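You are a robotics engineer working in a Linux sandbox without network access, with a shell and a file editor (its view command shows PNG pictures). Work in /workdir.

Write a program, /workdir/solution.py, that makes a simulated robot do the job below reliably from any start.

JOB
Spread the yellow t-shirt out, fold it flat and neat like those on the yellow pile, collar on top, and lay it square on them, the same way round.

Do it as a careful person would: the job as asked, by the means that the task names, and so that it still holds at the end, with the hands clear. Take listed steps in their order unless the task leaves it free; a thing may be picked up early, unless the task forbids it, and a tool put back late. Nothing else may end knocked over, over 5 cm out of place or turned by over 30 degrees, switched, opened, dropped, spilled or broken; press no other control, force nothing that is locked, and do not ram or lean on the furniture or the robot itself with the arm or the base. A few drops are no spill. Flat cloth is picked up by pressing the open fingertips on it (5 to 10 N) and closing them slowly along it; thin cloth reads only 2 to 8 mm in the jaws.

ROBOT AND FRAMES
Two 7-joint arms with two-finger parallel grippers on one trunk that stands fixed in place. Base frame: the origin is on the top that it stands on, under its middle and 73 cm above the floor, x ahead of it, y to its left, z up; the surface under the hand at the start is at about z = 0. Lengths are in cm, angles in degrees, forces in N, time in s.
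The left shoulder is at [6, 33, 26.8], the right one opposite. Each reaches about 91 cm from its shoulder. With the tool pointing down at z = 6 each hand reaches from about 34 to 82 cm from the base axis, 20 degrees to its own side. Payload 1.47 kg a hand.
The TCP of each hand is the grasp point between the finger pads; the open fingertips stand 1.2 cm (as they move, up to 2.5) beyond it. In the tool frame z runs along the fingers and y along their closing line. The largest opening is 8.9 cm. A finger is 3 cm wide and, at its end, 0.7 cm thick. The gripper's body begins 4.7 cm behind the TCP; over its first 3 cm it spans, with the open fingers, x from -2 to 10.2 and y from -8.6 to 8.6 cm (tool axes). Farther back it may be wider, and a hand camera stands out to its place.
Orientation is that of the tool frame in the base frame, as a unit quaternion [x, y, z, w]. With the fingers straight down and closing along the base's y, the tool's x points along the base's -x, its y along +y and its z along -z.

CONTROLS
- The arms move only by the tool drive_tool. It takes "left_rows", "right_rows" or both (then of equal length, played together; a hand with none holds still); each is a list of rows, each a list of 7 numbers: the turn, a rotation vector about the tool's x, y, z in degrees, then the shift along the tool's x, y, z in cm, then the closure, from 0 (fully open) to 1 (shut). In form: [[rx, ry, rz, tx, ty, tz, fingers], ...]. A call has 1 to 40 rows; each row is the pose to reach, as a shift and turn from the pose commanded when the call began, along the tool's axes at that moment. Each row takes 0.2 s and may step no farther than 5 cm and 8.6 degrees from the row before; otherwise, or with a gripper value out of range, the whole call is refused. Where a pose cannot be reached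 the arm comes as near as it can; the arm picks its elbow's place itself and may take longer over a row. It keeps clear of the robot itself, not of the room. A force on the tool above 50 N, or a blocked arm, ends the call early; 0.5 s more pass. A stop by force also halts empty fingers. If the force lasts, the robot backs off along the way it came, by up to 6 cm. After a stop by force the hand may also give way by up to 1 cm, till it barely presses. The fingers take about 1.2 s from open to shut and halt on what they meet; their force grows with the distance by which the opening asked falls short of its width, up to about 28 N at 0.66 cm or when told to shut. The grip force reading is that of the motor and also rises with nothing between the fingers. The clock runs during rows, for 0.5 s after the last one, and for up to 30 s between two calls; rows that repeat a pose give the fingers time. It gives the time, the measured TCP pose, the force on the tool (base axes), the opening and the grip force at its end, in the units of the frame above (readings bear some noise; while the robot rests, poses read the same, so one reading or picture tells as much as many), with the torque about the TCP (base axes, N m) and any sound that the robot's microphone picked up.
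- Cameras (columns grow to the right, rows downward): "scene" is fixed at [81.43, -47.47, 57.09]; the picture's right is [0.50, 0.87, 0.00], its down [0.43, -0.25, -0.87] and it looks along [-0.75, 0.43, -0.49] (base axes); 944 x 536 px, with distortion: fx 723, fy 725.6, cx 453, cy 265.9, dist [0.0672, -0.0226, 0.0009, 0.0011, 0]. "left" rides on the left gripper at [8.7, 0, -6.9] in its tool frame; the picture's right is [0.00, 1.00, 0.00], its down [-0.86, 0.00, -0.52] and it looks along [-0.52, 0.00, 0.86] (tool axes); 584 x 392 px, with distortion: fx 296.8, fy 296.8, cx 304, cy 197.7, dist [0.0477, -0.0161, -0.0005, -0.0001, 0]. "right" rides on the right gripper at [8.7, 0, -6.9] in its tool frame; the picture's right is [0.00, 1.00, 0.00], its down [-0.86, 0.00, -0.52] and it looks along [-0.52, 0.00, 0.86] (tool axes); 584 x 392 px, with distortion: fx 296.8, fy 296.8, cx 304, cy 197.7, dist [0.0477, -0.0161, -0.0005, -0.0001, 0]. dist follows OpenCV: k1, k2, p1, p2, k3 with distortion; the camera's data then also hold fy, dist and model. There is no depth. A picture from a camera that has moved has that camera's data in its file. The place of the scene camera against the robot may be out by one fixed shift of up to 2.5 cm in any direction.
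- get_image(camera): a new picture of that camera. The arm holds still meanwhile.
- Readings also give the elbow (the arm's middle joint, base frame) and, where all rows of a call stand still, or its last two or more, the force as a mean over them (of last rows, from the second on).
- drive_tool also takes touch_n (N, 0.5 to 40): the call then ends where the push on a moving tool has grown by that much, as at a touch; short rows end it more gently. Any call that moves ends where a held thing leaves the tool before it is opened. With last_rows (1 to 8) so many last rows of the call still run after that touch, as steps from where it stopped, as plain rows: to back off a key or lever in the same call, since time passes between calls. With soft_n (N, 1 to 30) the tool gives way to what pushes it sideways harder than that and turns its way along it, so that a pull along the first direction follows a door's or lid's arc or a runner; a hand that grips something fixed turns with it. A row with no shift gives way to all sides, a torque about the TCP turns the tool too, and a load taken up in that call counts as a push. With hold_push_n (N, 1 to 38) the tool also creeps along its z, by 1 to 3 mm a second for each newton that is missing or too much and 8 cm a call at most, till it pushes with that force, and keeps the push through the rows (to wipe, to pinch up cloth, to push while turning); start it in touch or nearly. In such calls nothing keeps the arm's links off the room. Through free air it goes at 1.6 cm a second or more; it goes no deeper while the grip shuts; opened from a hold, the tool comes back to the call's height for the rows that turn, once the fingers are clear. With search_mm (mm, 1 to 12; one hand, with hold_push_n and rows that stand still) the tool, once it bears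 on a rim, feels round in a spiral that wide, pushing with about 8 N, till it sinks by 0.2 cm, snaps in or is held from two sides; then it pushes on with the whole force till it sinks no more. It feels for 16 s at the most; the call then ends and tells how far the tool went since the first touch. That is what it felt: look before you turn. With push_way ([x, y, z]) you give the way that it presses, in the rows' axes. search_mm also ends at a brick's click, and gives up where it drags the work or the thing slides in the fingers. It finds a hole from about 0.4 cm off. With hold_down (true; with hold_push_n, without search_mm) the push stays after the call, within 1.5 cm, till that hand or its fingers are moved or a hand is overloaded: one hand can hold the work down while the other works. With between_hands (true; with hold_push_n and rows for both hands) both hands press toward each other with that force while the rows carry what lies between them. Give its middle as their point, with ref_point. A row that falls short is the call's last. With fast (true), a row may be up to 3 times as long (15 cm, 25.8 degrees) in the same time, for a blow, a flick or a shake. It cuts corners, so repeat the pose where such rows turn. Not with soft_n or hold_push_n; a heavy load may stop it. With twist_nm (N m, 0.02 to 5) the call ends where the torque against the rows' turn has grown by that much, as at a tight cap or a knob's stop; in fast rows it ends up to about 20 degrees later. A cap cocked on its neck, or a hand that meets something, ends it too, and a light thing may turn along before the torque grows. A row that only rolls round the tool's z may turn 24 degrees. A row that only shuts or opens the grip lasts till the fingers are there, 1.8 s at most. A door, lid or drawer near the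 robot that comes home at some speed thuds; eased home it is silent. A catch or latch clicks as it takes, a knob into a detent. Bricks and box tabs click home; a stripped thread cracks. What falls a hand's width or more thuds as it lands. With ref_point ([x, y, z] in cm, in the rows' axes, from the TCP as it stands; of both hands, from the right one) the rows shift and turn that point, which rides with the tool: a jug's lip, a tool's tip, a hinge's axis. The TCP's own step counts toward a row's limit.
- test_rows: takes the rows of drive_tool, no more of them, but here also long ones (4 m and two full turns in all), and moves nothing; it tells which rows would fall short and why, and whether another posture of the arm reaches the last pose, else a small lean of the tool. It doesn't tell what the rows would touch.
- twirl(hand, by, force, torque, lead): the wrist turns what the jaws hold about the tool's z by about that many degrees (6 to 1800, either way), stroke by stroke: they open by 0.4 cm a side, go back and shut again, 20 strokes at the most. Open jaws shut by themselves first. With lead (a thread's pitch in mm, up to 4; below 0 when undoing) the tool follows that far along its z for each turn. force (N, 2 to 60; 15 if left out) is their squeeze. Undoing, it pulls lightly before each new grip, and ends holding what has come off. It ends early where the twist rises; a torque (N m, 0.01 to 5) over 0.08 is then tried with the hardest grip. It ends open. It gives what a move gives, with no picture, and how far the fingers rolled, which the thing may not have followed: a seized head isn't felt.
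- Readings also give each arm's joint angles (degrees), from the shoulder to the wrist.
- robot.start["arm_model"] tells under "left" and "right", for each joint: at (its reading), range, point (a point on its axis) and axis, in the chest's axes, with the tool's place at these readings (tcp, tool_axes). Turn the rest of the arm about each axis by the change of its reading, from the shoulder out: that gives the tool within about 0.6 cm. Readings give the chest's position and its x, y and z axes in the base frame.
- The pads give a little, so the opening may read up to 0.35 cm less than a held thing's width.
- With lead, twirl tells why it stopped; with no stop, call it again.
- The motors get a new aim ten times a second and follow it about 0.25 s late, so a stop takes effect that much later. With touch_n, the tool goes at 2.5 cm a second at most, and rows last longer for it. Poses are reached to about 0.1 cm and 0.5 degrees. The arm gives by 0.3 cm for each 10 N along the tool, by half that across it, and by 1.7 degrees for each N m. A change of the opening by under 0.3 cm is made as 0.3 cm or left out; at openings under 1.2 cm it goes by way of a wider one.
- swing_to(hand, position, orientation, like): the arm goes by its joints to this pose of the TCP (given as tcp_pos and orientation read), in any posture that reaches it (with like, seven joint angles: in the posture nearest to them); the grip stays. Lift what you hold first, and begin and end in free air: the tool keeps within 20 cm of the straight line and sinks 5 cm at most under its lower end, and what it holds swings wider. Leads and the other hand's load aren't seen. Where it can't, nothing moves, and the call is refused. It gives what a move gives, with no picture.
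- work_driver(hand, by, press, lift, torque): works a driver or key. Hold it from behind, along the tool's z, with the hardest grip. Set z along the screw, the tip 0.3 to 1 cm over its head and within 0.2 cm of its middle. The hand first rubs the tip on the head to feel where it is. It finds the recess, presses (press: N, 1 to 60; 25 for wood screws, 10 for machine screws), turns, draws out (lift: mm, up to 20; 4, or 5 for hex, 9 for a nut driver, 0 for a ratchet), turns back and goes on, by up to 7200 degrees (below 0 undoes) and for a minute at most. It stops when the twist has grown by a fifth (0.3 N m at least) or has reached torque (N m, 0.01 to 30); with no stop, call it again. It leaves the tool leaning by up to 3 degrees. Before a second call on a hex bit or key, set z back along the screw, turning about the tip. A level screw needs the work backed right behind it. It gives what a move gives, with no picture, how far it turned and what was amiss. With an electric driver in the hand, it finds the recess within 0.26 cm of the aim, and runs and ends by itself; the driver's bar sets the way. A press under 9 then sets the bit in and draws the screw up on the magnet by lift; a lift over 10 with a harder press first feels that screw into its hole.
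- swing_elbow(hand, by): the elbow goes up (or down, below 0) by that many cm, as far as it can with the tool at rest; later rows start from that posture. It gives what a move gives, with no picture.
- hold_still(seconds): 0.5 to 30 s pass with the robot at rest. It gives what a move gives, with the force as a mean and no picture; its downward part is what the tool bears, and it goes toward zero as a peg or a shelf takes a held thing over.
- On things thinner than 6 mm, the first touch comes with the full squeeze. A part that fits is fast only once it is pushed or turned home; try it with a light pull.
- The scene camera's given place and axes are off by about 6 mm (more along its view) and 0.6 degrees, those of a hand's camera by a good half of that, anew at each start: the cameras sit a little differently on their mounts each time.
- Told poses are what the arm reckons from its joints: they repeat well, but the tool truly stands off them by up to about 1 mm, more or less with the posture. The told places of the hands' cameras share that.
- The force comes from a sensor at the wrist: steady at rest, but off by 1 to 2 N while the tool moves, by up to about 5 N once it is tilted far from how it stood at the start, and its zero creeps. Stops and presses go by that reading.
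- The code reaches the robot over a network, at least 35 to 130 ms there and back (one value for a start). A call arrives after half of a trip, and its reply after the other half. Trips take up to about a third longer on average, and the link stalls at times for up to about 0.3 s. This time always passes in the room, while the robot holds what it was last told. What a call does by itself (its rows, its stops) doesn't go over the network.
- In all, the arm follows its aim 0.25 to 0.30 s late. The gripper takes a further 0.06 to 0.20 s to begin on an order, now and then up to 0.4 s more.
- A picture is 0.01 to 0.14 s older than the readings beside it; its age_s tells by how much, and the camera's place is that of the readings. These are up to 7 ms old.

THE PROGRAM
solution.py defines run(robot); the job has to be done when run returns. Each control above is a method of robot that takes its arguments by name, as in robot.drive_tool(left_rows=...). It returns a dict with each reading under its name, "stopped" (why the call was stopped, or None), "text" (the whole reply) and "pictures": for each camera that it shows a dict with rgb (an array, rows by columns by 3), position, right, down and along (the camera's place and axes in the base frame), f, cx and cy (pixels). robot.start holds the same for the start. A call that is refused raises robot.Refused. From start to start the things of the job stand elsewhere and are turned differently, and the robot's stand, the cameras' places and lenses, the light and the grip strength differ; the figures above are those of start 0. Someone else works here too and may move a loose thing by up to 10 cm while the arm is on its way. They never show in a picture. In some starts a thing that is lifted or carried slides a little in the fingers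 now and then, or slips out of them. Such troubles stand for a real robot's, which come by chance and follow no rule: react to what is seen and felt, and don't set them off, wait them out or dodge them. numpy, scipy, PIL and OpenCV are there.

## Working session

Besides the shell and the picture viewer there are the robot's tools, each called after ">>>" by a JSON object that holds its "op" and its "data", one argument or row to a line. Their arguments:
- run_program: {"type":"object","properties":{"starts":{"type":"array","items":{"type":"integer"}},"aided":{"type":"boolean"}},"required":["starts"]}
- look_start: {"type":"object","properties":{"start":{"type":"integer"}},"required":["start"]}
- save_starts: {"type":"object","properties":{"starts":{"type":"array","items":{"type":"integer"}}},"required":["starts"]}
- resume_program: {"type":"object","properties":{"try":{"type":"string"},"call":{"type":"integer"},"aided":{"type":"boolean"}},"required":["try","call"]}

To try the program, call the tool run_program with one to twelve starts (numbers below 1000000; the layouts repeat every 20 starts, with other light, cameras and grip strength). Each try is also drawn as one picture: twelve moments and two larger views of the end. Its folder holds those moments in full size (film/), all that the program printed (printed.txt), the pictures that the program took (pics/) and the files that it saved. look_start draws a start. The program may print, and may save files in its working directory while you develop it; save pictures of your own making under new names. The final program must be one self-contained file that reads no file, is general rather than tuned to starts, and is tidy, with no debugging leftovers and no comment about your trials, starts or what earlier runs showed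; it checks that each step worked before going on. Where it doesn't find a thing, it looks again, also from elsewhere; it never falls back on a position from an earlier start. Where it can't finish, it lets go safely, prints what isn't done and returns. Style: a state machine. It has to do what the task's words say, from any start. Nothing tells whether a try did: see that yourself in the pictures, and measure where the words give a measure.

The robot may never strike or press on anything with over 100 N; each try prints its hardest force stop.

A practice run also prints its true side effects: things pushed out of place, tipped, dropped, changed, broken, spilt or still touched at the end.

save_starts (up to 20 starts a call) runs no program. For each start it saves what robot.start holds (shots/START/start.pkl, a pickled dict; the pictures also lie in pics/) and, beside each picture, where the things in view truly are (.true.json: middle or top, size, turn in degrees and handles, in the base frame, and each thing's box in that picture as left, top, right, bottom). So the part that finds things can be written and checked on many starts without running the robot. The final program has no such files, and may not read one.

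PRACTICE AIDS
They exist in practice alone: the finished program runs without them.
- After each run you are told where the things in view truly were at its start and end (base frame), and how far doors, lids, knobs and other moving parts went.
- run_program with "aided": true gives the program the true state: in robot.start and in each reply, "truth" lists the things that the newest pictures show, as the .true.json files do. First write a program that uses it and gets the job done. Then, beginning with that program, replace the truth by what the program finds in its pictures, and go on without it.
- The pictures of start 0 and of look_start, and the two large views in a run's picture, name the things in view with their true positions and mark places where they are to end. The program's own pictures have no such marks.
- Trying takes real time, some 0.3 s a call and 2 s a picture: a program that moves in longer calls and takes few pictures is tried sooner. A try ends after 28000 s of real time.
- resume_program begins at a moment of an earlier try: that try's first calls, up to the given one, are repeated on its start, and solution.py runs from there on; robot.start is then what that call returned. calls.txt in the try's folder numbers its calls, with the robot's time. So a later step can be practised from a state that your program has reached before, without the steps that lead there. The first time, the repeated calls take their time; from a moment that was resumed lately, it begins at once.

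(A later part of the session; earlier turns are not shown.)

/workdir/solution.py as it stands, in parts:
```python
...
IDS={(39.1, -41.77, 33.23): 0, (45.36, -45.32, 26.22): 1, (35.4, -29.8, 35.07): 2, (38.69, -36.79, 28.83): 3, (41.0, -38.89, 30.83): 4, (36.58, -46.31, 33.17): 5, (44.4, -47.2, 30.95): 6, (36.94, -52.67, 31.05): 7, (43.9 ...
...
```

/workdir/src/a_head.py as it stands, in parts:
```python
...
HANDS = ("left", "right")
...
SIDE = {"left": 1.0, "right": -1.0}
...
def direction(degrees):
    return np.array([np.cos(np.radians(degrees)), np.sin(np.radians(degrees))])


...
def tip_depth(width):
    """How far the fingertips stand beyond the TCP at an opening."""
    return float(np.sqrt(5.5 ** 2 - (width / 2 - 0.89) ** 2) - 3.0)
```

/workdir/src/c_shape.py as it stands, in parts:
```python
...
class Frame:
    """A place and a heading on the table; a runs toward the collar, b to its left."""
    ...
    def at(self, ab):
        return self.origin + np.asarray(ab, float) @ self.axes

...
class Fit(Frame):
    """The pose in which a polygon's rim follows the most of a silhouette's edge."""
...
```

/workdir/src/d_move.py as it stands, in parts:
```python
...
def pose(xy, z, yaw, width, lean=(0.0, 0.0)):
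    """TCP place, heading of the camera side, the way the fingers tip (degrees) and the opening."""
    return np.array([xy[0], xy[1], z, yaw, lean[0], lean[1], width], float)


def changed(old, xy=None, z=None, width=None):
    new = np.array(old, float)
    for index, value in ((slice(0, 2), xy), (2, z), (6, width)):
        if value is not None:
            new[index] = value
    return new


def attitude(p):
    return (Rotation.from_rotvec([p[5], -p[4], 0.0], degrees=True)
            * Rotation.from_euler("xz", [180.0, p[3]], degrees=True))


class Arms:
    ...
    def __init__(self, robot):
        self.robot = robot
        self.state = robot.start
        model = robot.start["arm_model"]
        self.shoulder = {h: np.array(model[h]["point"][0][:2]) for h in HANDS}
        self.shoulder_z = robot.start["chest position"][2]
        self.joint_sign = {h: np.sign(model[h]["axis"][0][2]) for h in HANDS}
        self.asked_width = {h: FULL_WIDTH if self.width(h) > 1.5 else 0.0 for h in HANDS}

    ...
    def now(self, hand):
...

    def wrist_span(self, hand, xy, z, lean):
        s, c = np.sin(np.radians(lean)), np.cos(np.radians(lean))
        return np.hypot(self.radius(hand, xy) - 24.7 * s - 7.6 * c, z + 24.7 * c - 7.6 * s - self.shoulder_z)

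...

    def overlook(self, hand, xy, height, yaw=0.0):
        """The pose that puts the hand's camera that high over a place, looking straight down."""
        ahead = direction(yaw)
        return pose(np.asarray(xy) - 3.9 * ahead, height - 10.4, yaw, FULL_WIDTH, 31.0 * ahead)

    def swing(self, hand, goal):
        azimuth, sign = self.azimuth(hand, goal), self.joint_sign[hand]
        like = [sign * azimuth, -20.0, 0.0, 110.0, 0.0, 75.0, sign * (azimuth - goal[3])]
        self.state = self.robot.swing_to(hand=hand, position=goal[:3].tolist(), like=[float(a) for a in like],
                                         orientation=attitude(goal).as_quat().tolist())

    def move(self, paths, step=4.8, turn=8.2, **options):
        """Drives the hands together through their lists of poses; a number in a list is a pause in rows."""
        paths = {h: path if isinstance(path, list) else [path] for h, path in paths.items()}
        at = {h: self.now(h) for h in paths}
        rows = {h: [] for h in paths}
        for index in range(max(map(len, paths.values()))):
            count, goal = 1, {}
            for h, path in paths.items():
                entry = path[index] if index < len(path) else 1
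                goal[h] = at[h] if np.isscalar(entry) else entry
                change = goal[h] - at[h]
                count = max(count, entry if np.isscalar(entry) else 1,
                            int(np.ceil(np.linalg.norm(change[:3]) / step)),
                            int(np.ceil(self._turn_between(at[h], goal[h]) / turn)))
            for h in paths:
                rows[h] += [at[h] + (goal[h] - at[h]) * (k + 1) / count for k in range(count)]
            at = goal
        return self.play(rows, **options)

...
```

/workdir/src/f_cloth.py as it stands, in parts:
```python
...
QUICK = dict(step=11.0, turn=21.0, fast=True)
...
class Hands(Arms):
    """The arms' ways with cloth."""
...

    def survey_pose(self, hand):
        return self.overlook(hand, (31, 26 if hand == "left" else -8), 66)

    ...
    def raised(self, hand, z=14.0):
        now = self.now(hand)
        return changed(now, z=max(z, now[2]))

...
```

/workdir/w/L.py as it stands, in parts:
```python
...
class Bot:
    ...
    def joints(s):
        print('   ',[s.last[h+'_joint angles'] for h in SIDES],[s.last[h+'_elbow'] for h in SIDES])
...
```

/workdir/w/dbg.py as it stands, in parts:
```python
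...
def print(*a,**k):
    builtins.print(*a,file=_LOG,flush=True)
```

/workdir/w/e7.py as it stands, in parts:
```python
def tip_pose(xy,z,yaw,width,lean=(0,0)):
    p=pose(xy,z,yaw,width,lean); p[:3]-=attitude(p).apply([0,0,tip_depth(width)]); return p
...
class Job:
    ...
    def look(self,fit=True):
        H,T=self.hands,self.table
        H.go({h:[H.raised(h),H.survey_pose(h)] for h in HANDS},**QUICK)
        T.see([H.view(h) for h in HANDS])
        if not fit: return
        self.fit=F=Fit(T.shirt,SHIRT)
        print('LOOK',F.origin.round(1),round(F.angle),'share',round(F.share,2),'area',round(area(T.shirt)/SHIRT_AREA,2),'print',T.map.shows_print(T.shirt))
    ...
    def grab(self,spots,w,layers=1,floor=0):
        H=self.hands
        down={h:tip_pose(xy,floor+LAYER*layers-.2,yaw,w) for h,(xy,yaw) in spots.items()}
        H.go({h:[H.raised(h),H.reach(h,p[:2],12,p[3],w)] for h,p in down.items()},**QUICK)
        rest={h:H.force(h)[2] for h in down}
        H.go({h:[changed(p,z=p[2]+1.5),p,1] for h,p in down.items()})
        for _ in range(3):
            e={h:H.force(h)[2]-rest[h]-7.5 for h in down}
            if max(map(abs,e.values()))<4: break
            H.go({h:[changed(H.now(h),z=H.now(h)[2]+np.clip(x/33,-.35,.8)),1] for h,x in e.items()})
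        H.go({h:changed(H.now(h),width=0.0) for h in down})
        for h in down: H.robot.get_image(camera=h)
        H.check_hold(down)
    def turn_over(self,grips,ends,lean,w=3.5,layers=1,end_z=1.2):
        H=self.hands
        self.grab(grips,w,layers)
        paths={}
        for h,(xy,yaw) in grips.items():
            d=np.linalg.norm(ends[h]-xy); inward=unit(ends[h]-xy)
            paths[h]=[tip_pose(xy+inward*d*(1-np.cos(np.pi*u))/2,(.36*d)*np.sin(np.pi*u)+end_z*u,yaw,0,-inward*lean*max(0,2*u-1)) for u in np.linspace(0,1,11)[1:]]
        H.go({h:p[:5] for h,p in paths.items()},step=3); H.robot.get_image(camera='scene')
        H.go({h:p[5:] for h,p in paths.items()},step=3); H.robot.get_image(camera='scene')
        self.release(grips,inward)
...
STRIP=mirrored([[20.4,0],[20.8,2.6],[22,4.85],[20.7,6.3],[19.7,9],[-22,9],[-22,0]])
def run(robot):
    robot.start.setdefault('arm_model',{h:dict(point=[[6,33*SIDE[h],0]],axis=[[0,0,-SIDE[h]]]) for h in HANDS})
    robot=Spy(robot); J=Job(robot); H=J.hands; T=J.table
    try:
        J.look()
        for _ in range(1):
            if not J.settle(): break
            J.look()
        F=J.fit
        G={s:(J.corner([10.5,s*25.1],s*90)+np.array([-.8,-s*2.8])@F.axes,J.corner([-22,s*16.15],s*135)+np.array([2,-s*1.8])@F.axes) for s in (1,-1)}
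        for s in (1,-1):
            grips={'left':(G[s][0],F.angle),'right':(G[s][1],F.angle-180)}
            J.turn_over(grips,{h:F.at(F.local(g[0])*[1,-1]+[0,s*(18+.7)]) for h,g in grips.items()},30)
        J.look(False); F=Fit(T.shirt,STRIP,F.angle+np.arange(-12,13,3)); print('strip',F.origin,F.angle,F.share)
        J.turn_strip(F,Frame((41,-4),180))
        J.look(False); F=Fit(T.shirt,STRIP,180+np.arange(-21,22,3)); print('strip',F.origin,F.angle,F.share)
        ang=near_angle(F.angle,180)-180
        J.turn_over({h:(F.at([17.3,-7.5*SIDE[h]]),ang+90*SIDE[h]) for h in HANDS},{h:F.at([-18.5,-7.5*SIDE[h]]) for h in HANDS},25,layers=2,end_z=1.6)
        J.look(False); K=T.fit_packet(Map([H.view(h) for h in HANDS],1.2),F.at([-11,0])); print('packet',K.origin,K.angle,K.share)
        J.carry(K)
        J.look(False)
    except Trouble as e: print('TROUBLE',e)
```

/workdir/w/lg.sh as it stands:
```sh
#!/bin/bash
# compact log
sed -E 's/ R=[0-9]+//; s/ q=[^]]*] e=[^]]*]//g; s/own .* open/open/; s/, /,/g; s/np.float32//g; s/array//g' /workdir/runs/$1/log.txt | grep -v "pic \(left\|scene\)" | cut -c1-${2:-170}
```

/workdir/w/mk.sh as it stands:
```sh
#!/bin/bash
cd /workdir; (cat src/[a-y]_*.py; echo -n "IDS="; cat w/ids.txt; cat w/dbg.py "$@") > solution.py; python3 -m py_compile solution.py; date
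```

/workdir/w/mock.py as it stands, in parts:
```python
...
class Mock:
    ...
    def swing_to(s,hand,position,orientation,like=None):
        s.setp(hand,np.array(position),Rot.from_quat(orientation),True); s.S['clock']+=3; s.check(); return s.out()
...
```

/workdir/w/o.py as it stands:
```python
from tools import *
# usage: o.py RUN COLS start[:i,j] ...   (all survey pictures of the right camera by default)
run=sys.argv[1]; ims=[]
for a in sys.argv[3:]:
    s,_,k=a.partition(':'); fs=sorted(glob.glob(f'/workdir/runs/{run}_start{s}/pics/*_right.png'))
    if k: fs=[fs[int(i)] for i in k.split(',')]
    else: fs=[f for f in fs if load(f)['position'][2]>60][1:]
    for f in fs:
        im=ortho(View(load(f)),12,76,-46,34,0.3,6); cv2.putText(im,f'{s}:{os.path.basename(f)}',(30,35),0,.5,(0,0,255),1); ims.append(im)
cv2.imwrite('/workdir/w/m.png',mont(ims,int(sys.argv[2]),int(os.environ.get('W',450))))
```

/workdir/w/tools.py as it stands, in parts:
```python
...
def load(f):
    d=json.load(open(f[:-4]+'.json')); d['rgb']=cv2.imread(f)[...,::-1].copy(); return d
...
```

```bash
cd /workdir; w/lg.sh 013_start2 230 | tail -n +14; cd w; sed -i 's/if load(f)\[.position.\]\[2\]>60\]\[1:\]/if load(f)["position"][2]>60][int(os.environ.get("S",1)):]/; s/ortho(View(load(f)),12,76,-46,34,0.3,6)/ortho(View(load(f)),12,76,-46,38,0.3,6)/' o.py; python3 o.py 013 3 2
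```

```text
  #12 drive4 t=142.5 |l [29.11,8.57,2.65] F[-0.9,0.1,5.7] w3.47 |r [27.15,-22.92,2.62] F[0.5,-1.7,7.4] w3.6
  #13 drive1 t=144.7 |l [29.12,8.52,2.66] F[-0.4,0.6,8.0] w0.31 |r [27.26,-22.86,2.72] F[1.9,-0.2,9.1] w0.41
  #15 pic right open 0.89 top 2.4
  #16 drive8 t=147.9 |l [39.55,6.09,10.51] F[-0.1,-0.4,0.1] w0.31 |r [31.09,-24.44,5.86] F[0.4,0.0,0.2] w0.41
  #18 drive8 t=150.3 |l [51.26,2.67,3.37] F[-0.2,-0.8,1.3] w0.31 |r [37.02,-25.68,3.34] F[0.2,0.6,0.8] w0.37
  #20 drive1 t=151.9 |l [51.3,2.68,3.35] F[-0.3,-0.4,0.6] w2.52 |r [37.0,-25.66,3.37] F[0.1,0.5,0.9] w2.48
  #21 drive6 t=153.8 |l [55.07,1.58,11.43] F[0.0,0.0,0.7] w2.52 |r [40.86,-26.75,11.35] F[0.2,0.6,-0.2] w2.48
  #22 drive3 t=155.8 |l [63.93,-7.25,11.95] F[0.0,0.0,0.2] w3.54 |r [52.8,-29.62,11.94] F[0.3,0.0,0.1] w3.43
  #23 drive4 t=157.2 |l [63.89,-7.36,2.58] F[0.3,0.0,3.5] w3.54 |r [52.93,-29.59,2.69] F[-0.6,0.2,7.1] w3.47
  #24 drive2 t=158.2 |l [63.89,-7.35,2.58] F[0.2,-0.4,4.5] w3.54 |r [52.93,-29.59,2.69] F[-0.6,0.1,7.2] w3.47
  #25 drive1 t=160.7 |l [63.8,-7.42,2.58] F[-1.5,0.4,4.7] w0.41 |r [52.96,-29.58,2.71] F[-0.4,0.1,7.1] w0.31
  #27 pic right open 0.66 top 2.8
  #28 drive5 t=162.4 |l [55.88,-5.08,8.7] F[0.0,-0.3,0.2] w0.41 |r [49.38,-28.76,5.09] F[0.3,0.2,0.0] w0.31
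  #30 drive5 t=166.7 |l [46.93,-2.76,3.11] F[-0.2,0.0,0.6] w0.41 |r [45.16,-27.58,3.32] F[0.6,-0.6,0.3] w0.31
  #32 drive1 t=168.3 |l [46.92,-2.72,3.19] F[0.6,-0.4,2.0] w2.52 |r [45.18,-27.57,3.35] F[1.0,-0.7,1.8] w2.52
  #33 drive6 t=170.2 |l [43.04,-1.74,11.03] F[0.1,-0.2,0.4] w2.52 |r [41.2,-26.53,11.22] F[0.7,-0.7,-0.1] w2.52
  #34 drive6 t=172.8 |l [27.03,25.85,55.64] F[-0.1,-0.1,0.4] w8.84 |r [27.4,-8.18,55.75] F[0.5,-0.5,0.2] w8.87
  #36 pic right open 0.49 top 3.5
strip [45.4622405  -7.40474997] 76.04433965336563 0.967741935483871
  #37 drive7 t=176.7 |l [49.32,8.13,11.05] F[-0.2,0.0,0.2] w0.0 |r [42.11,-21.03,10.98] F[0.3,-0.3,0.1] w0.0
  #38 drive3 t=178.1 |l [49.44,8.06,2.87] F[-0.8,0.4,4.6] w0.0 |r [42.15,-20.85,2.83] F[0.1,0.1,3.6] w0.0
  #39 drive26 t=184.0 |l [24.92,-3.9,2.95] F[0.0,0.4,1.8] w0.0 |r [55.0,-3.97,2.85] F[0.2,-1.0,2.6] w0.0
  #40 drive2 t=185.8 |l [24.9,-3.84,8.6] F[0.0,-0.1,0.3] w0.0 |r [54.89,-3.98,8.91] F[0.4,-0.3,0.2] w0.0
  #41 drive6 t=186.6 |l [24.9,-3.74,9.33] F[-0.2,0.1,0.0] w0.0 |r [54.79,-3.98,13.93] F[0.6,0.2,0.1] w0.0 left hand out of reach,approached as far as the arm can: row 1 (row 1: the arm would meet the other arm; short by 4.7 cm and
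TROUBLE a move was cut short: out of reach
```

View /workdir/w/m.png

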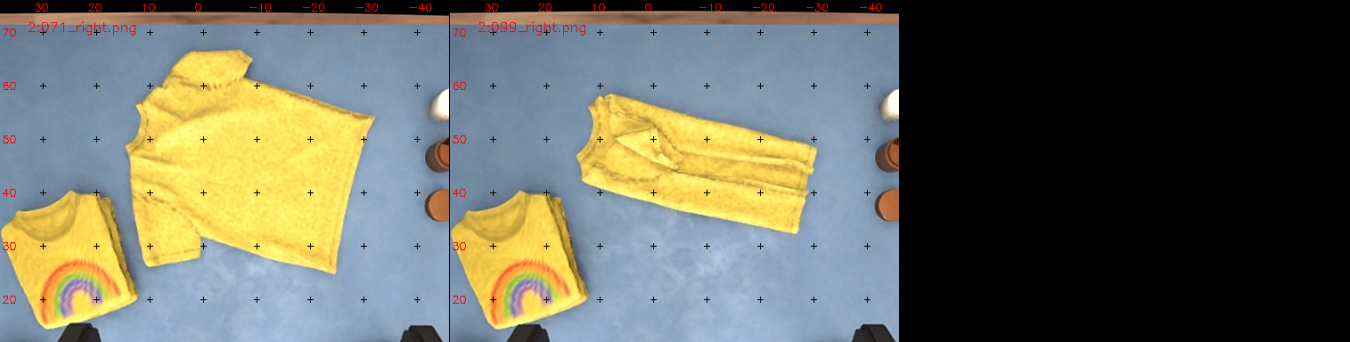

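```bash
cd /workdir; grep -E "drive" runs/013_start2/log.txt | sed -E 's/ R=[0-9]+//; s/ F\[[^]]*\] w[0-9.]+//g; s/, /,/g; s/drive[0-9]+ //' | cut -c1-190 | awk 'NR==1||NR==2||NR==4||NR==7||NR==8||NR==11||NR==13||NR==15||NR==19||NR==20||NR>=23'; sed -n 70,110p w/L.py; python3 -c "
import pickle,numpy as np
np.set_printoptions(precision=2,suppress=True)
m=pickle.load(open('shots/2/start.pkl','rb'))['arm_model']['right']
for k,v in m.items(): print(k,np.array(v).tolist())"
```

```text
  #1 t=120.8 |l [27.05,26.06,55.56] q=[37,-54,1,111,-18,97,31] e=[-10,45,48] |r [27.06,-7.81,55.58] q=[-45,-66,28,96,41,108,1] e=[-10,-14,43]
  #4 t=127.6 |l [27.05,26.05,55.56] q=[37,-54,1,111,-18,97,31] e=[-10,45,48] |r [32.54,-19.13,10.99] q=[-48,-74,72,154,66,84,4] e=[-9,-9,37]
  #6 t=132.9 |l [27.05,26.05,55.56] q=[37,-54,1,111,-18,97,31] e=[-10,45,48] |r [29.66,-19.96,2.75] q=[-30,-22,70,166,47,29,24] e=[0,-24,55]
  #11 t=140.2 |l [28.98,8.65,12.03] q=[18,-18,29,153,13,44,111] e=[0,32,56] |r [27.19,-22.98,12.1] q=[-33,-74,59,166,56,81,84] e=[-15,-14,38]
  #12 t=142.5 |l [29.11,8.57,2.65] q=[13,1,33,156,-2,22,122] e=[10,29,56] |r [27.15,-22.92,2.62] q=[-2,-21,38,175,32,24,111] e=[0,-29,56]
  #18 t=150.3 |l [51.26,2.67,3.37] q=[17,55,21,69,-8,87,112] e=[31,23,39] |r [37.02,-25.68,3.34] q=[-21,16,28,135,4,59,109] e=[19,-35,54]
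  #21 t=153.8 |l [55.07,1.58,11.43] q=[22,63,20,40,-7,107,110] e=[32,21,36] |r [40.86,-26.75,11.35] q=[-22,11,27,124,6,74,108] e=[16,-35,55]
  #23 t=157.2 |l [63.89,-7.36,2.58] q=[27,65,17,51,-17,66,116] e=[31,19,34] |r [52.93,-29.59,2.69] q=[-19,22,22,128,-15,33,120] e=[21,-36,52]
  #30 t=166.7 |l [46.93,-2.76,3.11] q=[67,28,-30,128,-57,0,175] e=[15,18,51] |r [45.16,-27.58,3.32] q=[70,17,-48,163,20,-19,111] e=[14,-23,54]
  #32 t=168.3 |l [46.92,-2.72,3.19] q=[67,28,-30,128,-57,0,175] e=[15,18,50] |r [45.18,-27.57,3.35] q=[70,17,-48,163,20,-19,111] e=[14,-23,54]
  #37 t=176.7 |l [49.32,8.13,11.05] q=[141,-58,-95,114,-62,74,11] e=[29,45,42] |r [42.11,-21.03,10.98] q=[111,55,-99,140,60,70,78] e=[2,-9,44]
  #38 t=178.1 |l [49.44,8.06,2.87] q=[145,-63,-105,116,-71,66,14] e=[31,44,39] |r [42.15,-20.85,2.83] q=[104,56,-83,142,72,59,73] e=[5,-8,43]
  #39 t=184.0 |l [24.92,-3.9,2.95] q=[169,-41,-108,136,-58,48,148] e=[27,32,48] |r [55.0,-3.97,2.85] q=[77,53,-57,100,53,58,-1] e=[16,-9,42]
  #40 t=185.8 |l [24.9,-3.84,8.6] q=[159,-38,-94,136,-50,53,144] e=[25,35,50] |r [54.89,-3.98,8.91] q=[80,48,-63,100,48,63,1] e=[15,-11,44]
  #41 t=186.6 |l [24.9,-3.74,9.33] q=[157,-37,-92,136,-49,54,143] e=[25,35,50] |r [54.79,-3.98,13.93] q=[82,44,-66,98,43,68,4] e=[14,-12,46] left hand out of reach,approached as far as the a
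            t=t+R@(p-r@p); R=R@r
        return R@s.tcp+t,R@s.R,np.array(P),np.array(A)
    def ik(s,p,rot,q=None,iters=60):
        Rt=rot.as_matrix(); p=np.array(p,float)
        if q is None:
            az=np.arctan2(p[1]-s.pt[0,1],p[0]-s.pt[0,0]); yaw=np.arctan2(Rt[0,1],-Rt[1,1])
            d=(az-yaw+np.pi)%(2*np.pi)-np.pi
            q=np.array([az*s.sign,0,0,1.5,0,1.5,d*s.sign])
        q=np.array(q,float)
        for i in range(iters):
            t,R,P,A=s.fk(q)
            e=np.r_[(p-t)/30,cv2.Rodrigues(Rt@R.T)[0].ravel()]
            J=np.vstack([np.cross(A,t-P).T/30,A.T])
            Ji=J.T@np.linalg.inv(J@J.T+2e-3*np.eye(6))
            z=np.zeros(7); z[2]=-0.3*q[2]*(i<iters-10)
            dq=Ji@e+z-Ji@(J@z)
            dq*=min(1,0.4/max(np.abs(dq).max(),1e-9))
            q=np.clip(q+dq,s.lim[:,0]+.03,s.lim[:,1]-.03)
        t,R,P,A=s.fk(q)
        return q,np.linalg.norm(p-t)+np.degrees(np.linalg.norm(cv2.Rodrigues(Rt@R.T)[0]))/3
def swing(b,h,p,r):
    if not hasattr(b,'kin'): b.kin={x:Kin(b.r.start,x) for x in SIDES}
    q,e=b.kin[h].ik(p,r)
    if e>.5: print('ik err',e)
    b.swing(h,p,r,like=[float(v) for v in np.degrees(q)]); b.log('swing'); b.joints()
class Cam:
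    def __init__(s,d):
        s.rgb=d.get('rgb'); s.p=np.array(d['position'],float)
        s.R=np.array([d['right'],d['down'],d['along']],float)
        s.K=np.array([[d['f'],0,d['cx']],[0,d.get('fy',d['f']),d['cy']],[0,0,1]],float); s.d=np.array(d.get('dist',[0]*5),float)
    def px(s,P):
        c=(np.asarray(P,float)-s.p)@s.R.T; z=np.maximum(c[...,2],1e-3); x=c[...,0]/z; y=c[...,1]/z
        r2=np.minimum(x*x+y*y,2.5); k1,k2,p1,p2,k3=s.d; g=1+k1*r2+k2*r2**2+k3*r2**3
        return np.stack([s.K[0,0]*(x*g+2*p1*x*y+p2*(r2+2*x*x))+s.K[0,2],s.K[1,1]*(y*g+p1*(r2+2*y*y)+2*p2*x*y)+s.K[1,2]],-1)
    def ray(s,uv):
        n=cv2.undistortPoints(np.asarray(uv,float).reshape(-1,1,2),s.K,s.d).reshape(-1,2)
        return np.c_[n,np.ones(len(n))]@s.R
    def ground(s,uv,z=0):
        r=s.ray(uv); return s.p+r*((z-s.p[2])/r[:,2])[:,None]
at [72.88, -53.23, -38.28, 125.72, -30.19, 99.21, -137.75]
range [[-175.0, 175.0], [-116.0, 118.0], [-175.0, 175.0], [-3.0, 181.0], [-175.0, 175.0], [-95.0, 178.0], [-175.0, 175.0]]
point [[6.0, -33.0, 0.0], [6.0, -33.0, 0.0], [-0.91, -55.43, 17.54], [2.92, -54.03, 20.84], [29.77, -34.92, 32.97], [29.77, -34.92, 32.97], [35.41, -29.8, 23.28]]
axis [[0.0, 0.0, 1.0], [-0.9557, 0.2944, 0.0], [-0.2358, -0.7656, 0.5985], [-0.641, 0.5855, 0.4963], [0.7307, 0.6635, 0.161], [-0.6722, 0.7403, 0.0], [0.0007, 0.0006, -1.0]]
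slides [False, False, False, False, False, False, False]
tcp [35.42, -29.79, 8.3]
tool_axes [[-1.0, 0.0002, -0.0007], [0.0002, 1.0, 0.0006], [0.0007, 0.0006, -1.0]]
```

View /workdir/runs/013_start2/film.png

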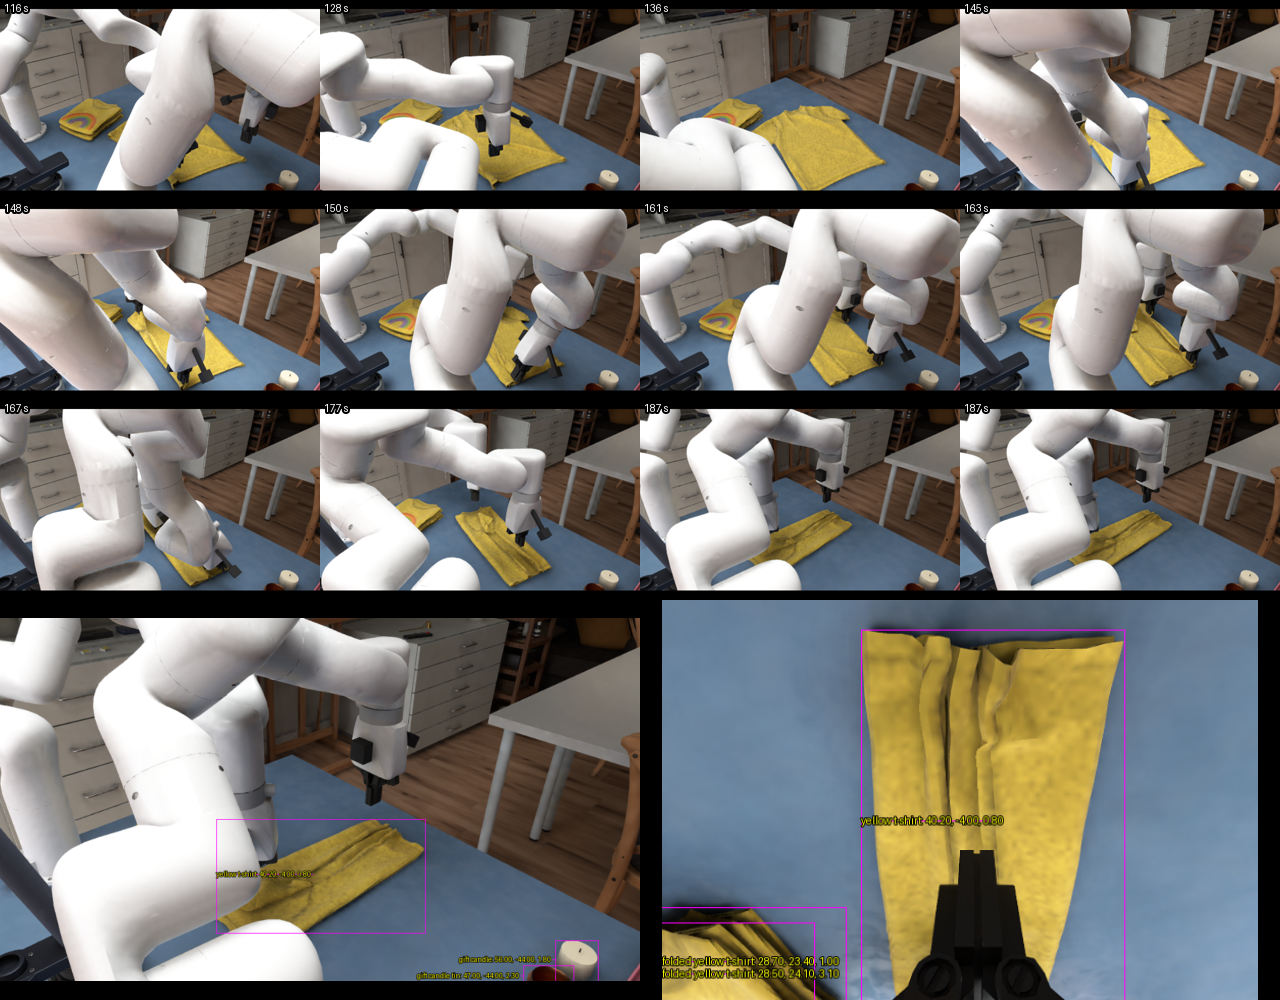

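```bash
cd /workdir && python3 - <<'EOF'
s=open('src/d_move.py').read()
a=s.index("    def swing(self"); b=s.index("    def move(self")
s=s[:a]+'''    def posture(self, hand, goal):
        """Joint angles that reach a pose with the elbow up and a little outward, and the error left."""
        model = {key: np.array(value, float) for key, value in self.model[hand].items()}
        target, back = goal[:3] - self.chest, attitude(goal).inv()

        def error(joints):
            place, axes = model["tcp"], Rotation.from_matrix(model["tool_axes"].T)
            spins = Rotation.from_rotvec(model["axis"] * (joints - model["at"])[:, None], degrees=True)
            for k in range(6, -1, -1):
                place, axes = model["point"][k] + spins[k].apply(place - model["point"][k]), spins[k] * axes
            return np.r_[place - target, (axes * back).as_rotvec(degrees=True) / 3, (joints[2] - 12) / 30]

        azimuth, sign = self.azimuth(hand, goal), self.joint_sign[hand]
        low, high = model["range"].T + [[4], [-4]]
        guess = np.clip([sign * azimuth, 0, 12, 110, 0, 70, sign * (azimuth - goal[3])], low, high)
        found = optimize.least_squares(error, guess, bounds=(low, high), x_scale=30, max_nfev=25)
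        return found.x, float(np.linalg.norm(found.fun[:6]))

    def swing(self, hand, goal):
        self.state = self.robot.swing_to(hand=hand, position=goal[:3].tolist(), orientation=attitude(goal).as_quat().tolist(),
                                         like=self.posture(hand, goal)[0].tolist())

'''+s[b:]
s=s.replace('''        model = robot.start["arm_model"]
''','''        self.model = model = robot.start["arm_model"]
        self.chest = np.array(robot.start["chest position"])
''').replace("        self.shoulder_z = robot.start[\"chest position\"][2]\n","").replace("self.shoulder_z","self.chest[2]")
s=s.replace('''def changed(old''','''def tip_pose(xy, z, yaw, width, lean=(0.0, 0.0)):
    """The pose that puts the middle between the fingertips at a place."""
    p = pose(xy, z, yaw, width, lean)
    p[:3] -= attitude(p).apply([0, 0, tip_depth(width)])
    return p


def changed(old''')
open('src/d_move.py','w').write(s)
EOF
cat > w/k2.py <<'EOF'
import time as _t
def run(robot):
    sid=IDS[tuple(robot.start['right_tcp_pos'])]
    H=Hands(robot); J=lambda h:(np.round(H.state[h+'_joint angles']).astype(int).tolist(),np.round(H.state[h+'_elbow']).astype(int).tolist())
    print('start',sid,J('left'),J('right'))
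    def sw(h,p,tag):
        t=H.state['clock']; t1=_t.process_time(); q,e=H.posture(h,p); t1=_t.process_time()-t1
        try: H.swing(h,p); r=f"dt={H.state['clock']-t:.1f} {J(h)} {H.state['stopped']}"
        except robot.Refused as x: r='REFUSED '+str(x)[:200]
        print(tag,h,q.round().astype(int).tolist(),round(e,1),f'{t1:.2f}s ->',r)
    def go(P,tag,**k):
        t=H.state['clock']; ok=H.move(P,**k)
        print(tag,ok,f"dt={H.state['clock']-t:.1f}",J('left'),J('right'),[l for l in H.state['text'].split('\n') if 'reach' in l or 'stopped' in l])
    S=lambda h:H.overlook(h,(38,22 if h=='left' else -14),58)
    for h in HANDS: sw(h,S(h),'survey')
    sw('left',pose((25,-2),14,90,8.87),'near'); sw('right',pose((27,-35),14,-90,8.87),'near')
    for h in HANDS: sw(h,S(h),'survey')
    go({'left':pose((63,-2),14,90,8.87),'right':pose((55,-35),14,-90,8.87)},'far rows',**QUICK)
    sw('left',pose((63,-2),14,90,8.87),'far'); sw('right',pose((55,-35),14,-90,8.87),'far')
    def pair(f,a,z,lean): return {h:tip_pose(f.at([a,7.5*SIDE[h]]),z,f.angle+90*SIDE[h],0,-f.axes[0]*lean) for h in HANDS}
    K=Frame((52,-4),0); p=pair(K,6.6,12,0)
    for h in HANDS: sw(h,p[h],'packet')
    go(pair(K,-10,25,10),'lift')
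    P=Frame(*{0:((30.4,26.4),8),4:((22.7,15.5),-11),14:((29.4,37.8),0),2:((28.5,24.1),21),15:((30.2,33.3),-4),11:((28.4,25.9),-12)}[sid])
    for a,z,l in ((-6,26,30),(-10,24,35),(-2,14.5,35),(6.6,7.5,30)): go(pair(P,a,z,l),f'pile {a}',step=2.5)
    go(pair(P,10,18,20),'up')
    for h in HANDS[::-1]: sw(h,S(h),'survey')
EOF
w/mk.sh w/k2.py
```

```text
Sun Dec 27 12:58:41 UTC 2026
```

>>> {"op": "run_program", "data": {
  "starts": [2,4,14,15],
  "aided": true
}}

```text
start 2: the program ran to its end; ended at 48 s after 19 calls; force stops 0; side effects: none; picture: runs/014_start2/film.png
truly, at the start (base frame, cm): yellow t-shirt middle [34.2, -12.3, 2.8], its own corners (two of the hem, then the upper outer ends) [[30.3, -15.7, 0.2], [31.8, -9.7, 0.2], [27.8, -8.0, 1.0], [36.2, -18.9, 0.1]], the middle of its top edge [39.9, -9.8, 1.5], 20% lying open; candle tin lid middle [38.0, -44.0, 0.7], turned -90.0 degrees; gift candle tin middle [47.0, -44.0, 2.3], turned -90.0 degrees; gift candle middle [56.0, -44.0, 1.8], turned -90.0 degrees; folded yellow t-shirt middle [28.5, 24.1, 3.1], turned -69.0 degrees; folded yellow t-shirt middle [28.7, 23.4, 1.0], turned -72.0 degrees
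truly, at the end (base frame, cm): yellow t-shirt middle [34.2, -12.3, 2.8], its own corners (two of the hem, then the upper outer ends) [[30.3, -15.7, 0.2], [31.8, -9.7, 0.2], [27.8, -8.0, 1.0], [36.2, -18.9, 0.1]], the middle of its top edge [39.9, -9.8, 1.5], 20% lying open; folded yellow t-shirt middle [28.5, 24.1, 3.1], turned -69.0 degrees

start 4: the program ran to its end; ended at 46 s after 19 calls; force stops 0; side effects: none; picture: runs/014_start4/film.png
truly, at the start (base frame, cm): yellow t-shirt middle [27.0, -12.8, 2.8], its own corners (two of the hem, then the upper outer ends) [[23.3, -16.4, 0.2], [24.5, -10.4, 0.2], [20.4, -9.0, 1.0], [29.5, -19.3, 0.1]], the middle of its top edge [32.5, -10.0, 1.5], 20% lying open; gift candle middle [46.0, -44.0, 1.8], turned -90.0 degrees; gift candle tin middle [37.0, -44.0, 2.3], turned -90.0 degrees; candle tin lid middle [28.0, -44.0, 0.7], turned -90.0 degrees; pink gift tray middle [48.0, -62.5, 1.5], turned -90.0 degrees; folded yellow t-shirt middle [22.7, 15.5, 3.1], turned -101.0 degrees; folded yellow t-shirt middle [22.3, 14.4, 1.0], turned -104.0 degrees; leaf cloth middle [18.4, -61.2, 2.1], its own corners [[8.5, -60.0, 1.0], [17.3, -57.9, 0.1], [33.9, -54.9, 1.0], [18.4, -72.2, 0.2]], 28% lying open
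truly, at the end (base frame, cm): yellow t-shirt middle [27.0, -12.8, 2.8], its own corners (two of the hem, then the upper outer ends) [[23.3, -16.4, 0.2], [24.5, -10.4, 0.2], [20.4, -9.0, 1.0], [29.5, -19.3, 0.1]], the middle of its top edge [32.5, -10.0, 1.5], 20% lying open

start 14: the program ran to its end; ended at 46 s after 19 calls; force stops 0; side effects: none; picture: runs/014_start14/film.png
truly, at the start (base frame, cm): yellow t-shirt middle [30.4, -2.8, 2.8], its own corners (two of the hem, then the upper outer ends) [[26.2, -5.7, 0.2], [28.4, 0.1, 0.2], [24.6, 2.2, 1.0], [31.8, -9.5, 0.1]], the middle of its top edge [36.4, -0.9, 1.6], 20% lying open; folded yellow t-shirt middle [29.4, 37.8, 3.1], turned -90.0 degrees; candle tin lid middle [38.0, -34.0, 0.7], turned -90.0 degrees; folded yellow t-shirt middle [29.3, 36.9, 1.0], turned -93.0 degrees; gift candle tin middle [47.0, -34.0, 2.3], turned -90.0 degrees; gift candle middle [56.0, -34.0, 1.8], turned -90.0 degrees
truly, at the end (base frame, cm): yellow t-shirt middle [30.4, -2.8, 2.8], its own corners (two of the hem, then the upper outer ends) [[26.2, -5.7, 0.2], [28.4, 0.1, 0.2], [24.6, 2.2, 1.0], [31.8, -9.5, 0.1]], the middle of its top edge [36.4, -0.9, 1.6], 20% lying open

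start 15: the program ran to its end; ended at 44 s after 19 calls; force stops 0; side effects: none; picture: runs/014_start15/film.png
truly, at the start (base frame, cm): yellow t-shirt middle [31.3, -9.6, 2.8], its own corners (two of the hem, then the upper outer ends) [[27.2, -12.6, 0.2], [29.2, -6.8, 0.2], [25.4, -4.7, 1.0], [32.8, -16.3, 0.1]], the middle of its top edge [37.3, -7.6, 1.5], 20% lying open; candle tin lid middle [38.0, -34.0, 0.7], turned -90.0 degrees; gift candle tin middle [47.0, -34.0, 2.3], turned -90.0 degrees; gift candle middle [56.0, -34.0, 1.8], turned -90.0 degrees; leaf cloth middle [28.4, -51.2, 2.1], its own corners [[18.5, -50.0, 1.0], [27.3, -47.9, 0.1], [43.9, -44.9, 1.0], [28.4, -62.2, 0.2]], 28% lying open; folded yellow t-shirt middle [30.2, 33.3, 3.1], turned -94.0 degrees; folded yellow t-shirt middle [30.0, 32.1, 1.0], turned -96.0 degrees
truly, at the end (base frame, cm): yellow t-shirt middle [31.3, -9.6, 2.8], its own corners (two of the hem, then the upper outer ends) [[27.2, -12.6, 0.2], [29.2, -6.8, 0.2], [25.4, -4.7, 1.0], [32.8, -16.3, 0.1]], the middle of its top edge [37.3, -7.6, 1.5], 20% lying open
```

```bash
cd /workdir; for s in 2 4 14 15; do sed 's/, /,/g' runs/014_start$s/log.txt | cut -c1-330 | if [ $s = 2 ]; then cat; else sed '4,12d'; fi; done
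```

```text
start 2 ([6,18,33,82,-10,82,-142],[19,29,53]) ([73,-53,-38,126,-30,99,-138],[3,-54,48])
survey left [6,-53,12,127,1,76,16] 0.0 0.13s -> dt=4.2 ([6,-53,12,127,1,75,16],[-14,34,48]) None
survey right [27,-42,12,121,-11,76,38] 0.0 0.07s -> dt=4.4 ([26,-42,13,121,-10,76,37],[-9,-39,52]) None
near left [49,-7,12,140,2,47,150] 0.0 0.06s -> dt=3.5 ([47,-7,15,140,2,47,150],[6,31,57]) None
near right [-16,-54,12,172,11,62,76] 0.0 0.07s -> dt=2.8 ([-16,-53,12,172,11,61,76],[-13,-26,48]) None
survey left [6,-53,12,127,1,76,16] 0.0 0.10s -> dt=3.6 ([7,-53,12,127,1,75,16],[-14,34,48]) None
survey right [27,-42,12,121,-11,76,38] 0.0 0.06s -> dt=2.7 ([26,-42,12,121,-10,75,38],[-9,-39,52]) None
far rows True dt=2.7 ([14,49,30,66,-24,71,133],[30,25,43]) ([1,10,-3,120,0,50,87],[16,-33,55]) []
far left [24,46,12,65,-9,70,126] 0.0 0.06s -> dt=2.1 ([24,46,13,66,-10,70,126],[28,22,44]) None
far right [-14,10,12,120,-3,50,90] 0.0 0.06s -> dt=1.2 ([-11,10,9,120,-2,50,89],[16,-34,55]) None
packet left [20,30,12,90,-7,60,124] 0.0 0.06s -> dt=1.4 ([19,30,13,90,-8,60,124],[24,26,49]) None
packet right [12,24,12,100,-6,57,116] 0.0 0.07s -> dt=2.4 ([11,24,13,100,-6,56,116],[22,-29,52]) None
lift True dt=1.7 ([19,5,18,102,4,81,126],[13,29,56]) ([12,-4,16,112,6,80,116],[9,-31,56]) []
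pile -6 True dt=3.5 ([3,-40,-4,142,8,106,111],[-9,34,53]) ([39,35,30,66,5,105,137],[20,-18,48]) []
pile -10 True dt=1.8 ([4,-44,-4,149,10,107,114],[-11,35,51]) ([37,31,31,76,9,102,137],[19,-19,50]) []
pile -2 True dt=1.6 ([2,-21,-7,149,7,85,105],[1,34,56]) ([41,50,26,60,3,101,132],[24,-15,42]) []
pile 6.6 True dt=1.6 ([1,-1,-9,142,8,69,99],[11,34,56]) ([48,73,23,24,-3,110,128],[24,-10,31]) ['right hand out of reach,approached as far as the arm can: row 5 (row 5: the arm is stretched; short by 1.8 cm and 1.0 degrees)']
up False dt=0.8 ([1,-7,-9,140,6,72,101],[8,34,57]) ([48,72,22,23,-3,110,128],[24,-10,31]) ['right hand out of reach,approached as far as the arm can: row 1 (row 1: the arm is stretched; short by 2.3 cm and 2.0 degrees)']
survey right [27,-42,12,121,-11,76,38] 0.0 0.08s -> dt=3.2 ([26,-42,13,121,-10,76,38],[-9,-39,52]) None
survey left [6,-53,12,127,1,76,16] 0.0 0.10s -> dt=2.7 ([7,-53,12,127,1,75,16],[-14,34,49]) None
start 4 ([26,12,18,89,-4,80,-136],[15,27,54]) ([-59,-33,38,126,20,81,151],[2,-21,54])
survey left [6,-53,12,127,1,75,16] 0.0 0.09s -> dt=4.0 ([6,-53,12,127,1,76,16],[-14,34,49]) None
survey right [27,-42,12,121,-11,76,38] 0.0 0.07s -> dt=3.2 ([26,-42,12,121,-10,76,37],[-9,-39,52]) None
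lift True dt=1.7 ([19,5,18,103,4,80,126],[12,29,56]) ([12,-4,16,112,6,80,116],[9,-31,56]) []
pile -6 True dt=4.2 ([16,-37,6,140,9,107,99],[-7,36,53]) ([27,-4,33,114,31,82,153],[7,-29,56]) []
pile -10 True dt=1.1 ([17,-42,6,147,10,109,100],[-9,37,52]) ([28,-4,34,119,36,78,151],[7,-29,56]) []
pile -2 True dt=2.4 ([15,-18,7,146,8,86,97],[2,33,56]) ([26,10,31,121,30,68,142],[13,-27,55]) []
pile 6.6 True dt=1.7 ([14,1,7,138,5,70,97],[12,31,56]) ([25,21,25,117,20,61,139],[19,-25,52]) []
up True dt=1.3 ([13,-13,7,133,5,80,97],[5,33,56]) ([26,9,24,111,14,71,145],[14,-27,55]) []
survey right [27,-42,12,121,-11,76,38] 0.0 0.06s -> dt=3.0 ([26,-42,12,121,-10,76,38],[-9,-39,52]) None
survey left [6,-53,12,127,1,75,16] 0.0 0.10s -> dt=2.6 ([7,-53,12,127,1,76,16],[-14,34,49]) None
start 14 ([40,-15,-14,121,-4,74,-153],[5,36,56]) ([62,-37,-25,127,-14,87,-138],[1,-46,53])
survey left [7,-53,12,127,1,75,16] 0.0 0.09s -> dt=4.3 ([6,-53,12,127,1,75,16],[-14,34,48]) None
survey right [27,-42,12,121,-11,76,38] 0.0 0.07s -> dt=4.4 ([26,-42,13,121,-10,76,38],[-9,-39,52]) None
lift True dt=2.4 ([19,5,18,102,4,81,126],[13,29,55]) ([12,-3,16,112,5,80,116],[9,-31,56]) []
pile -6 False dt=4.2 ([-1,-28,-14,133,-12,103,79],[-3,34,55]) ([55,59,27,24,4,110,163],[20,-9,38]) ['right hand out of reach,approached as far as the arm can: row 18 (row 18: the arm is stretched; short by 1.7 cm and 1.0 degrees)']
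pile -10 False dt=1.1 ([-3,-30,-15,137,-15,104,77],[-4,34,55]) ([56,61,28,22,5,109,165],[19,-9,37]) ['right hand out of reach,approached as far as the arm can: row 2 (row 2: the arm is stretched; short by 2.3 cm and 2.0 degrees)']
pile -2 False dt=1.2 ([-2,-22,-16,138,-14,96,78],[0,34,56]) ([56,63,28,22,5,108,163],[20,-8,36]) ['right hand out of reach,approached as far as the arm can: row 2 (row 2: the arm is stretched; short by 2.4 cm and 1.0 degrees)']
pile 6.6 False dt=0.8 ([-2,-18,-16,138,-14,92,78],[2,34,56]) ([55,64,28,23,5,107,162],[20,-8,36]) ['right hand out of reach,approached as far as the arm can: row 1 (row 1: the arm is stretched; short by 1.0 cm and 0.0 degrees)']
up False dt=0.8 ([-1,-14,-16,134,-12,89,77],[4,34,57]) ([55,64,28,23,4,107,162],[20,-8,36]) ['right hand out of reach,approached as far as the arm can: row 1 (row 1: the arm is stretched; short by 3.4 cm and 3.0 degrees)']
survey right [27,-42,12,121,-11,76,38] 0.0 0.08s -> dt=3.6 ([26,-42,12,121,-10,76,38],[-9,-39,52]) None
survey left [7,-53,12,127,1,75,16] 0.0 0.10s -> dt=2.2 ([7,-53,12,127,1,75,16],[-14,34,49]) None
start 15 ([24,4,14,99,-1,76,-142],[12,29,56]) ([72,-47,-39,124,-28,95,-139],[4,-52,50])
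survey left [7,-53,12,127,1,76,16] 0.0 0.09s -> dt=4.1 ([7,-53,12,126,1,76,16],[-14,34,49]) None
survey right [27,-42,12,121,-11,76,38] 0.0 0.07s -> dt=4.3 ([26,-42,13,121,-10,75,38],[-9,-39,52]) None
lift True dt=2.5 ([19,5,18,103,5,80,125],[13,29,56]) ([10,-3,17,112,6,80,116],[9,-31,56]) []
pile -6 True dt=3.9 ([-1,-28,-9,133,-11,104,78],[-3,34,55]) ([48,47,30,48,8,98,165],[20,-13,44]) []
pile -10 True dt=1.0 ([0,-30,-11,140,-13,105,78],[-4,34,55]) ([46,43,32,61,13,90,165],[20,-14,45]) []
pile -2 True dt=1.7 ([1,-8,-11,137,-9,85,80],[7,34,56]) ([44,55,28,54,10,89,156],[24,-13,40]) []
pile 6.6 True dt=2.0 ([2,10,-10,128,-5,72,80],[16,34,55]) ([46,76,35,23,-8,98,153],[24,-10,30]) []
up False dt=0.8 ([2,4,-11,127,-5,75,80],[13,34,56]) ([46,76,35,23,-8,98,153],[24,-10,30]) ['right hand out of reach,approached as far as the arm can: row 1 (row 1: the arm is stretched; short by 3.8 cm and 3.0 degrees)']
survey right [27,-42,12,121,-11,76,38] 0.0 0.06s -> dt=3.2 ([26,-42,13,121,-10,75,38],[-9,-39,52]) None
survey left [7,-53,12,127,1,76,16] 0.0 0.09s -> dt=2.1 ([6,-53,12,127,1,76,16],[-14,34,49]) None
```

```bash
cd /workdir && python3 - <<'EOF'
s=open('src/d_move.py').read()
a=s.index("    def wrist_span(self"); b=s.index("    def overlook(self")
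s=s[:a]+'''    def wrist_span(self, hand, p):
        """How far a pose puts the wrist from the shoulder."""
        along = attitude(p).apply([0, 0, 1])
        offset = p[:3] - 24.7 * along - [*self.shoulder[hand], self.chest[2]]
        return float(np.hypot(np.linalg.norm(np.cross(offset, along)) - 7.6, offset @ along))

    def reach(self, hand, xy, z, yaw, width=0.0, lean=(0.0, 0.0)):
        """Puts the fingertips at a place, with them tipped outward as far as the arm's length asks for."""
        outward = direction(self.azimuth(hand, xy))
        for extra in range(0, 80, 2):
            p = tip_pose(xy, z, yaw, width, lean + extra * outward)
            if self.wrist_span(hand, p) < 62.5:
                break
        return p

'''+s[b:]
open('src/d_move.py','w').write(s)
s=open('src/f_cloth.py').read()
s=s.replace('''    def survey_pose(''','''    def travel(self, goals):
        """Lifts the empty hands and takes them to poses in free air, each arm in its easiest posture."""
        low = {h: self.raised(h) for h in goals if self.now(h)[2] < 10.0}
        if low:
            self.move(low)
        waiting = list(goals)
        for _ in range(2):
            for hand in list(waiting):
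                try:
                    self.swing(hand, goals[hand])
                    waiting.remove(hand)
                except self.robot.Refused:
                    pass
        self.go({h: goal for h, goal in goals.items()}, **QUICK)

    def survey_pose(''')
open('src/f_cloth.py','w').write(s)
s=open('w/e7.py').read()
s=s[s.index("def lag"):]
s=s.replace("H.go({h:[H.raised(h),H.survey_pose(h)] for h in HANDS},**QUICK)","H.travel({h:H.survey_pose(h) for h in HANDS})")
s=s.replace("H.go({h:[H.raised(h),H.reach(h,p[:2],12,p[3],w)] for h,p in down.items()},**QUICK)","H.travel({h:H.reach(h,p[:2],10,p[3],w) for h,p in down.items()})")
s=s.replace("paths[h]=[tip_pose(xy+","paths[h]=[H.reach(h,xy+").replace("return {h:tip_pose(f.at([a,7.5","return {h:H.reach(h,f.at([a,7.5")
a=s.index("        J.look()\n        for _ in range(1)"); b=s.index("        J.look(False); F=Fit(T.shirt,STRIP,180")
s=s[:a]+s[b:]
s=s.replace("    robot.start.setdefault('arm_model',{h:dict(point=[[6,33*SIDE[h],0]],axis=[[0,0,-SIDE[h]]]) for h in HANDS})\n","    print('arm_model' in robot.start); robot.start.setdefault('arm_model',MODEL)\n")
s=s.replace("        J.look(False); F=Fit(T.shirt,STRIP,180","        H.swing('right',H.reach('right',(50,-25),20,-90))\n        J.look(False); F=Fit(T.shirt,STRIP,180")
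import pickle
s+="MODEL="+repr(pickle.load(open('shots/2/start.pkl','rb'))['arm_model'])+"\n"
open('w/e8.py','w').write(s)
EOF
w/mk.sh w/e8.py; grep -n "" runs/013_start2/calls.txt | tail -4; tail -22 w/e8.py | cut -c1-200
```

```text
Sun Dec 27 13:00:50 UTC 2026
80:80 178.1 s drive_tool
81:81 184.0 s drive_tool
82:82 185.8 s drive_tool
83:83 186.6 s drive_tool
        H.go({h:[p[h] for p in L] for h in HANDS},step=3); H.robot.get_image(camera='scene'); H.check_hold(HANDS)
        L=[pair(P,-6,26,30),pair(P,-10,24,35)]
        H.go({h:[p[h] for p in L]+[4] for h in HANDS},step=2.5); H.robot.get_image(camera='scene')
        L=[pair(P,-10,21,35),pair(P,-2,14.5,35)]
        H.go({h:[p[h] for p in L] for h in HANDS},step=1.5); H.robot.get_image(camera='scene')
        L=[pair(P,6.6,5.5,30)]
        H.go({h:[p[h] for p in L] for h in HANDS},step=1.5); H.robot.get_image(camera='scene')
        self.release(HANDS,P.axes[0])
STRIP=mirrored([[20.4,0],[20.8,2.6],[22,4.85],[20.7,6.3],[19.7,9],[-22,9],[-22,0]])
def run(robot):
    print('arm_model' in robot.start); robot.start.setdefault('arm_model',MODEL)
    robot=Spy(robot); J=Job(robot); H=J.hands; T=J.table
    try:
        H.swing('right',H.reach('right',(50,-25),20,-90))
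        J.look(False); F=Fit(T.shirt,STRIP,180+np.arange(-21,22,3)); print('strip',F.origin,F.angle,F.share)
        ang=near_angle(F.angle,180)-180
        J.turn_over({h:(F.at([17.3,-7.5*SIDE[h]]),ang+90*SIDE[h]) for h in HANDS},{h:F.at([-18.5,-7.5*SIDE[h]]) for h in HANDS},25,layers=2,end_z=1.6)
        J.look(False); K=T.fit_packet(Map([H.view(h) for h in HANDS],1.2),F.at([-11,0])); print('packet',K.origin,K.angle,K.share)
        J.carry(K)
        J.look(False)
    except Trouble as e: print('TROUBLE',e)
MODEL={'left': {'at': [5.45, 18.3, 32.6, 82.39, -9.82, 82.25, -141.83], 'range': [[-175.0, 175.0], [-116.0, 118.0], [-175.0, 175.0], [-3.0, 181.0], [-175.0, 175.0], [-95.0, 178.0], [-175.0, 175.0]], '
```

>>> {"op": "resume_program", "data": {
  "try": "runs/013_start2",
  "call": 82,
  "aided": true
}}

```text
start 2: the program ran to its end; ended at 222 s after 20 calls; force stops 0; side effects: print tee is still touched; picture: runs/015_start2/film.png
truly, at the start (base frame, cm): yellow t-shirt middle [34.2, -12.3, 2.8], its own corners (two of the hem, then the upper outer ends) [[30.3, -15.7, 0.2], [31.8, -9.7, 0.2], [27.8, -8.0, 1.0], [36.2, -18.9, 0.1]], the middle of its top edge [39.9, -9.8, 1.5], 20% lying open; candle tin lid middle [38.0, -44.0, 0.7], turned -90.0 degrees; gift candle tin middle [47.0, -44.0, 2.3], turned -90.0 degrees; gift candle middle [56.0, -44.0, 1.8], turned -90.0 degrees; folded yellow t-shirt middle [28.5, 24.1, 3.1], turned -69.0 degrees; folded yellow t-shirt middle [28.7, 23.4, 1.0], turned -72.0 degrees
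truly, at the end (base frame, cm): yellow t-shirt middle [52.0, -4.1, 1.4], its own corners (two of the hem, then the upper outer ends) [[61.8, -2.0, 1.0], [61.0, -5.5, 1.6], [54.8, -1.6, 1.9], [52.6, 0.4, 0.9]], the middle of its top edge [62.0, -3.3, 2.8], 24% lying open; gift candle middle [56.0, -44.0, 1.8], turned -90.0 degrees; gift candle tin middle [47.0, -44.0, 2.3], turned -90.0 degrees; folded yellow t-shirt middle [28.5, 24.1, 3.1], turned -69.0 degrees; folded yellow t-shirt middle [28.7, 23.4, 1.0], turned -72.0 degrees
```

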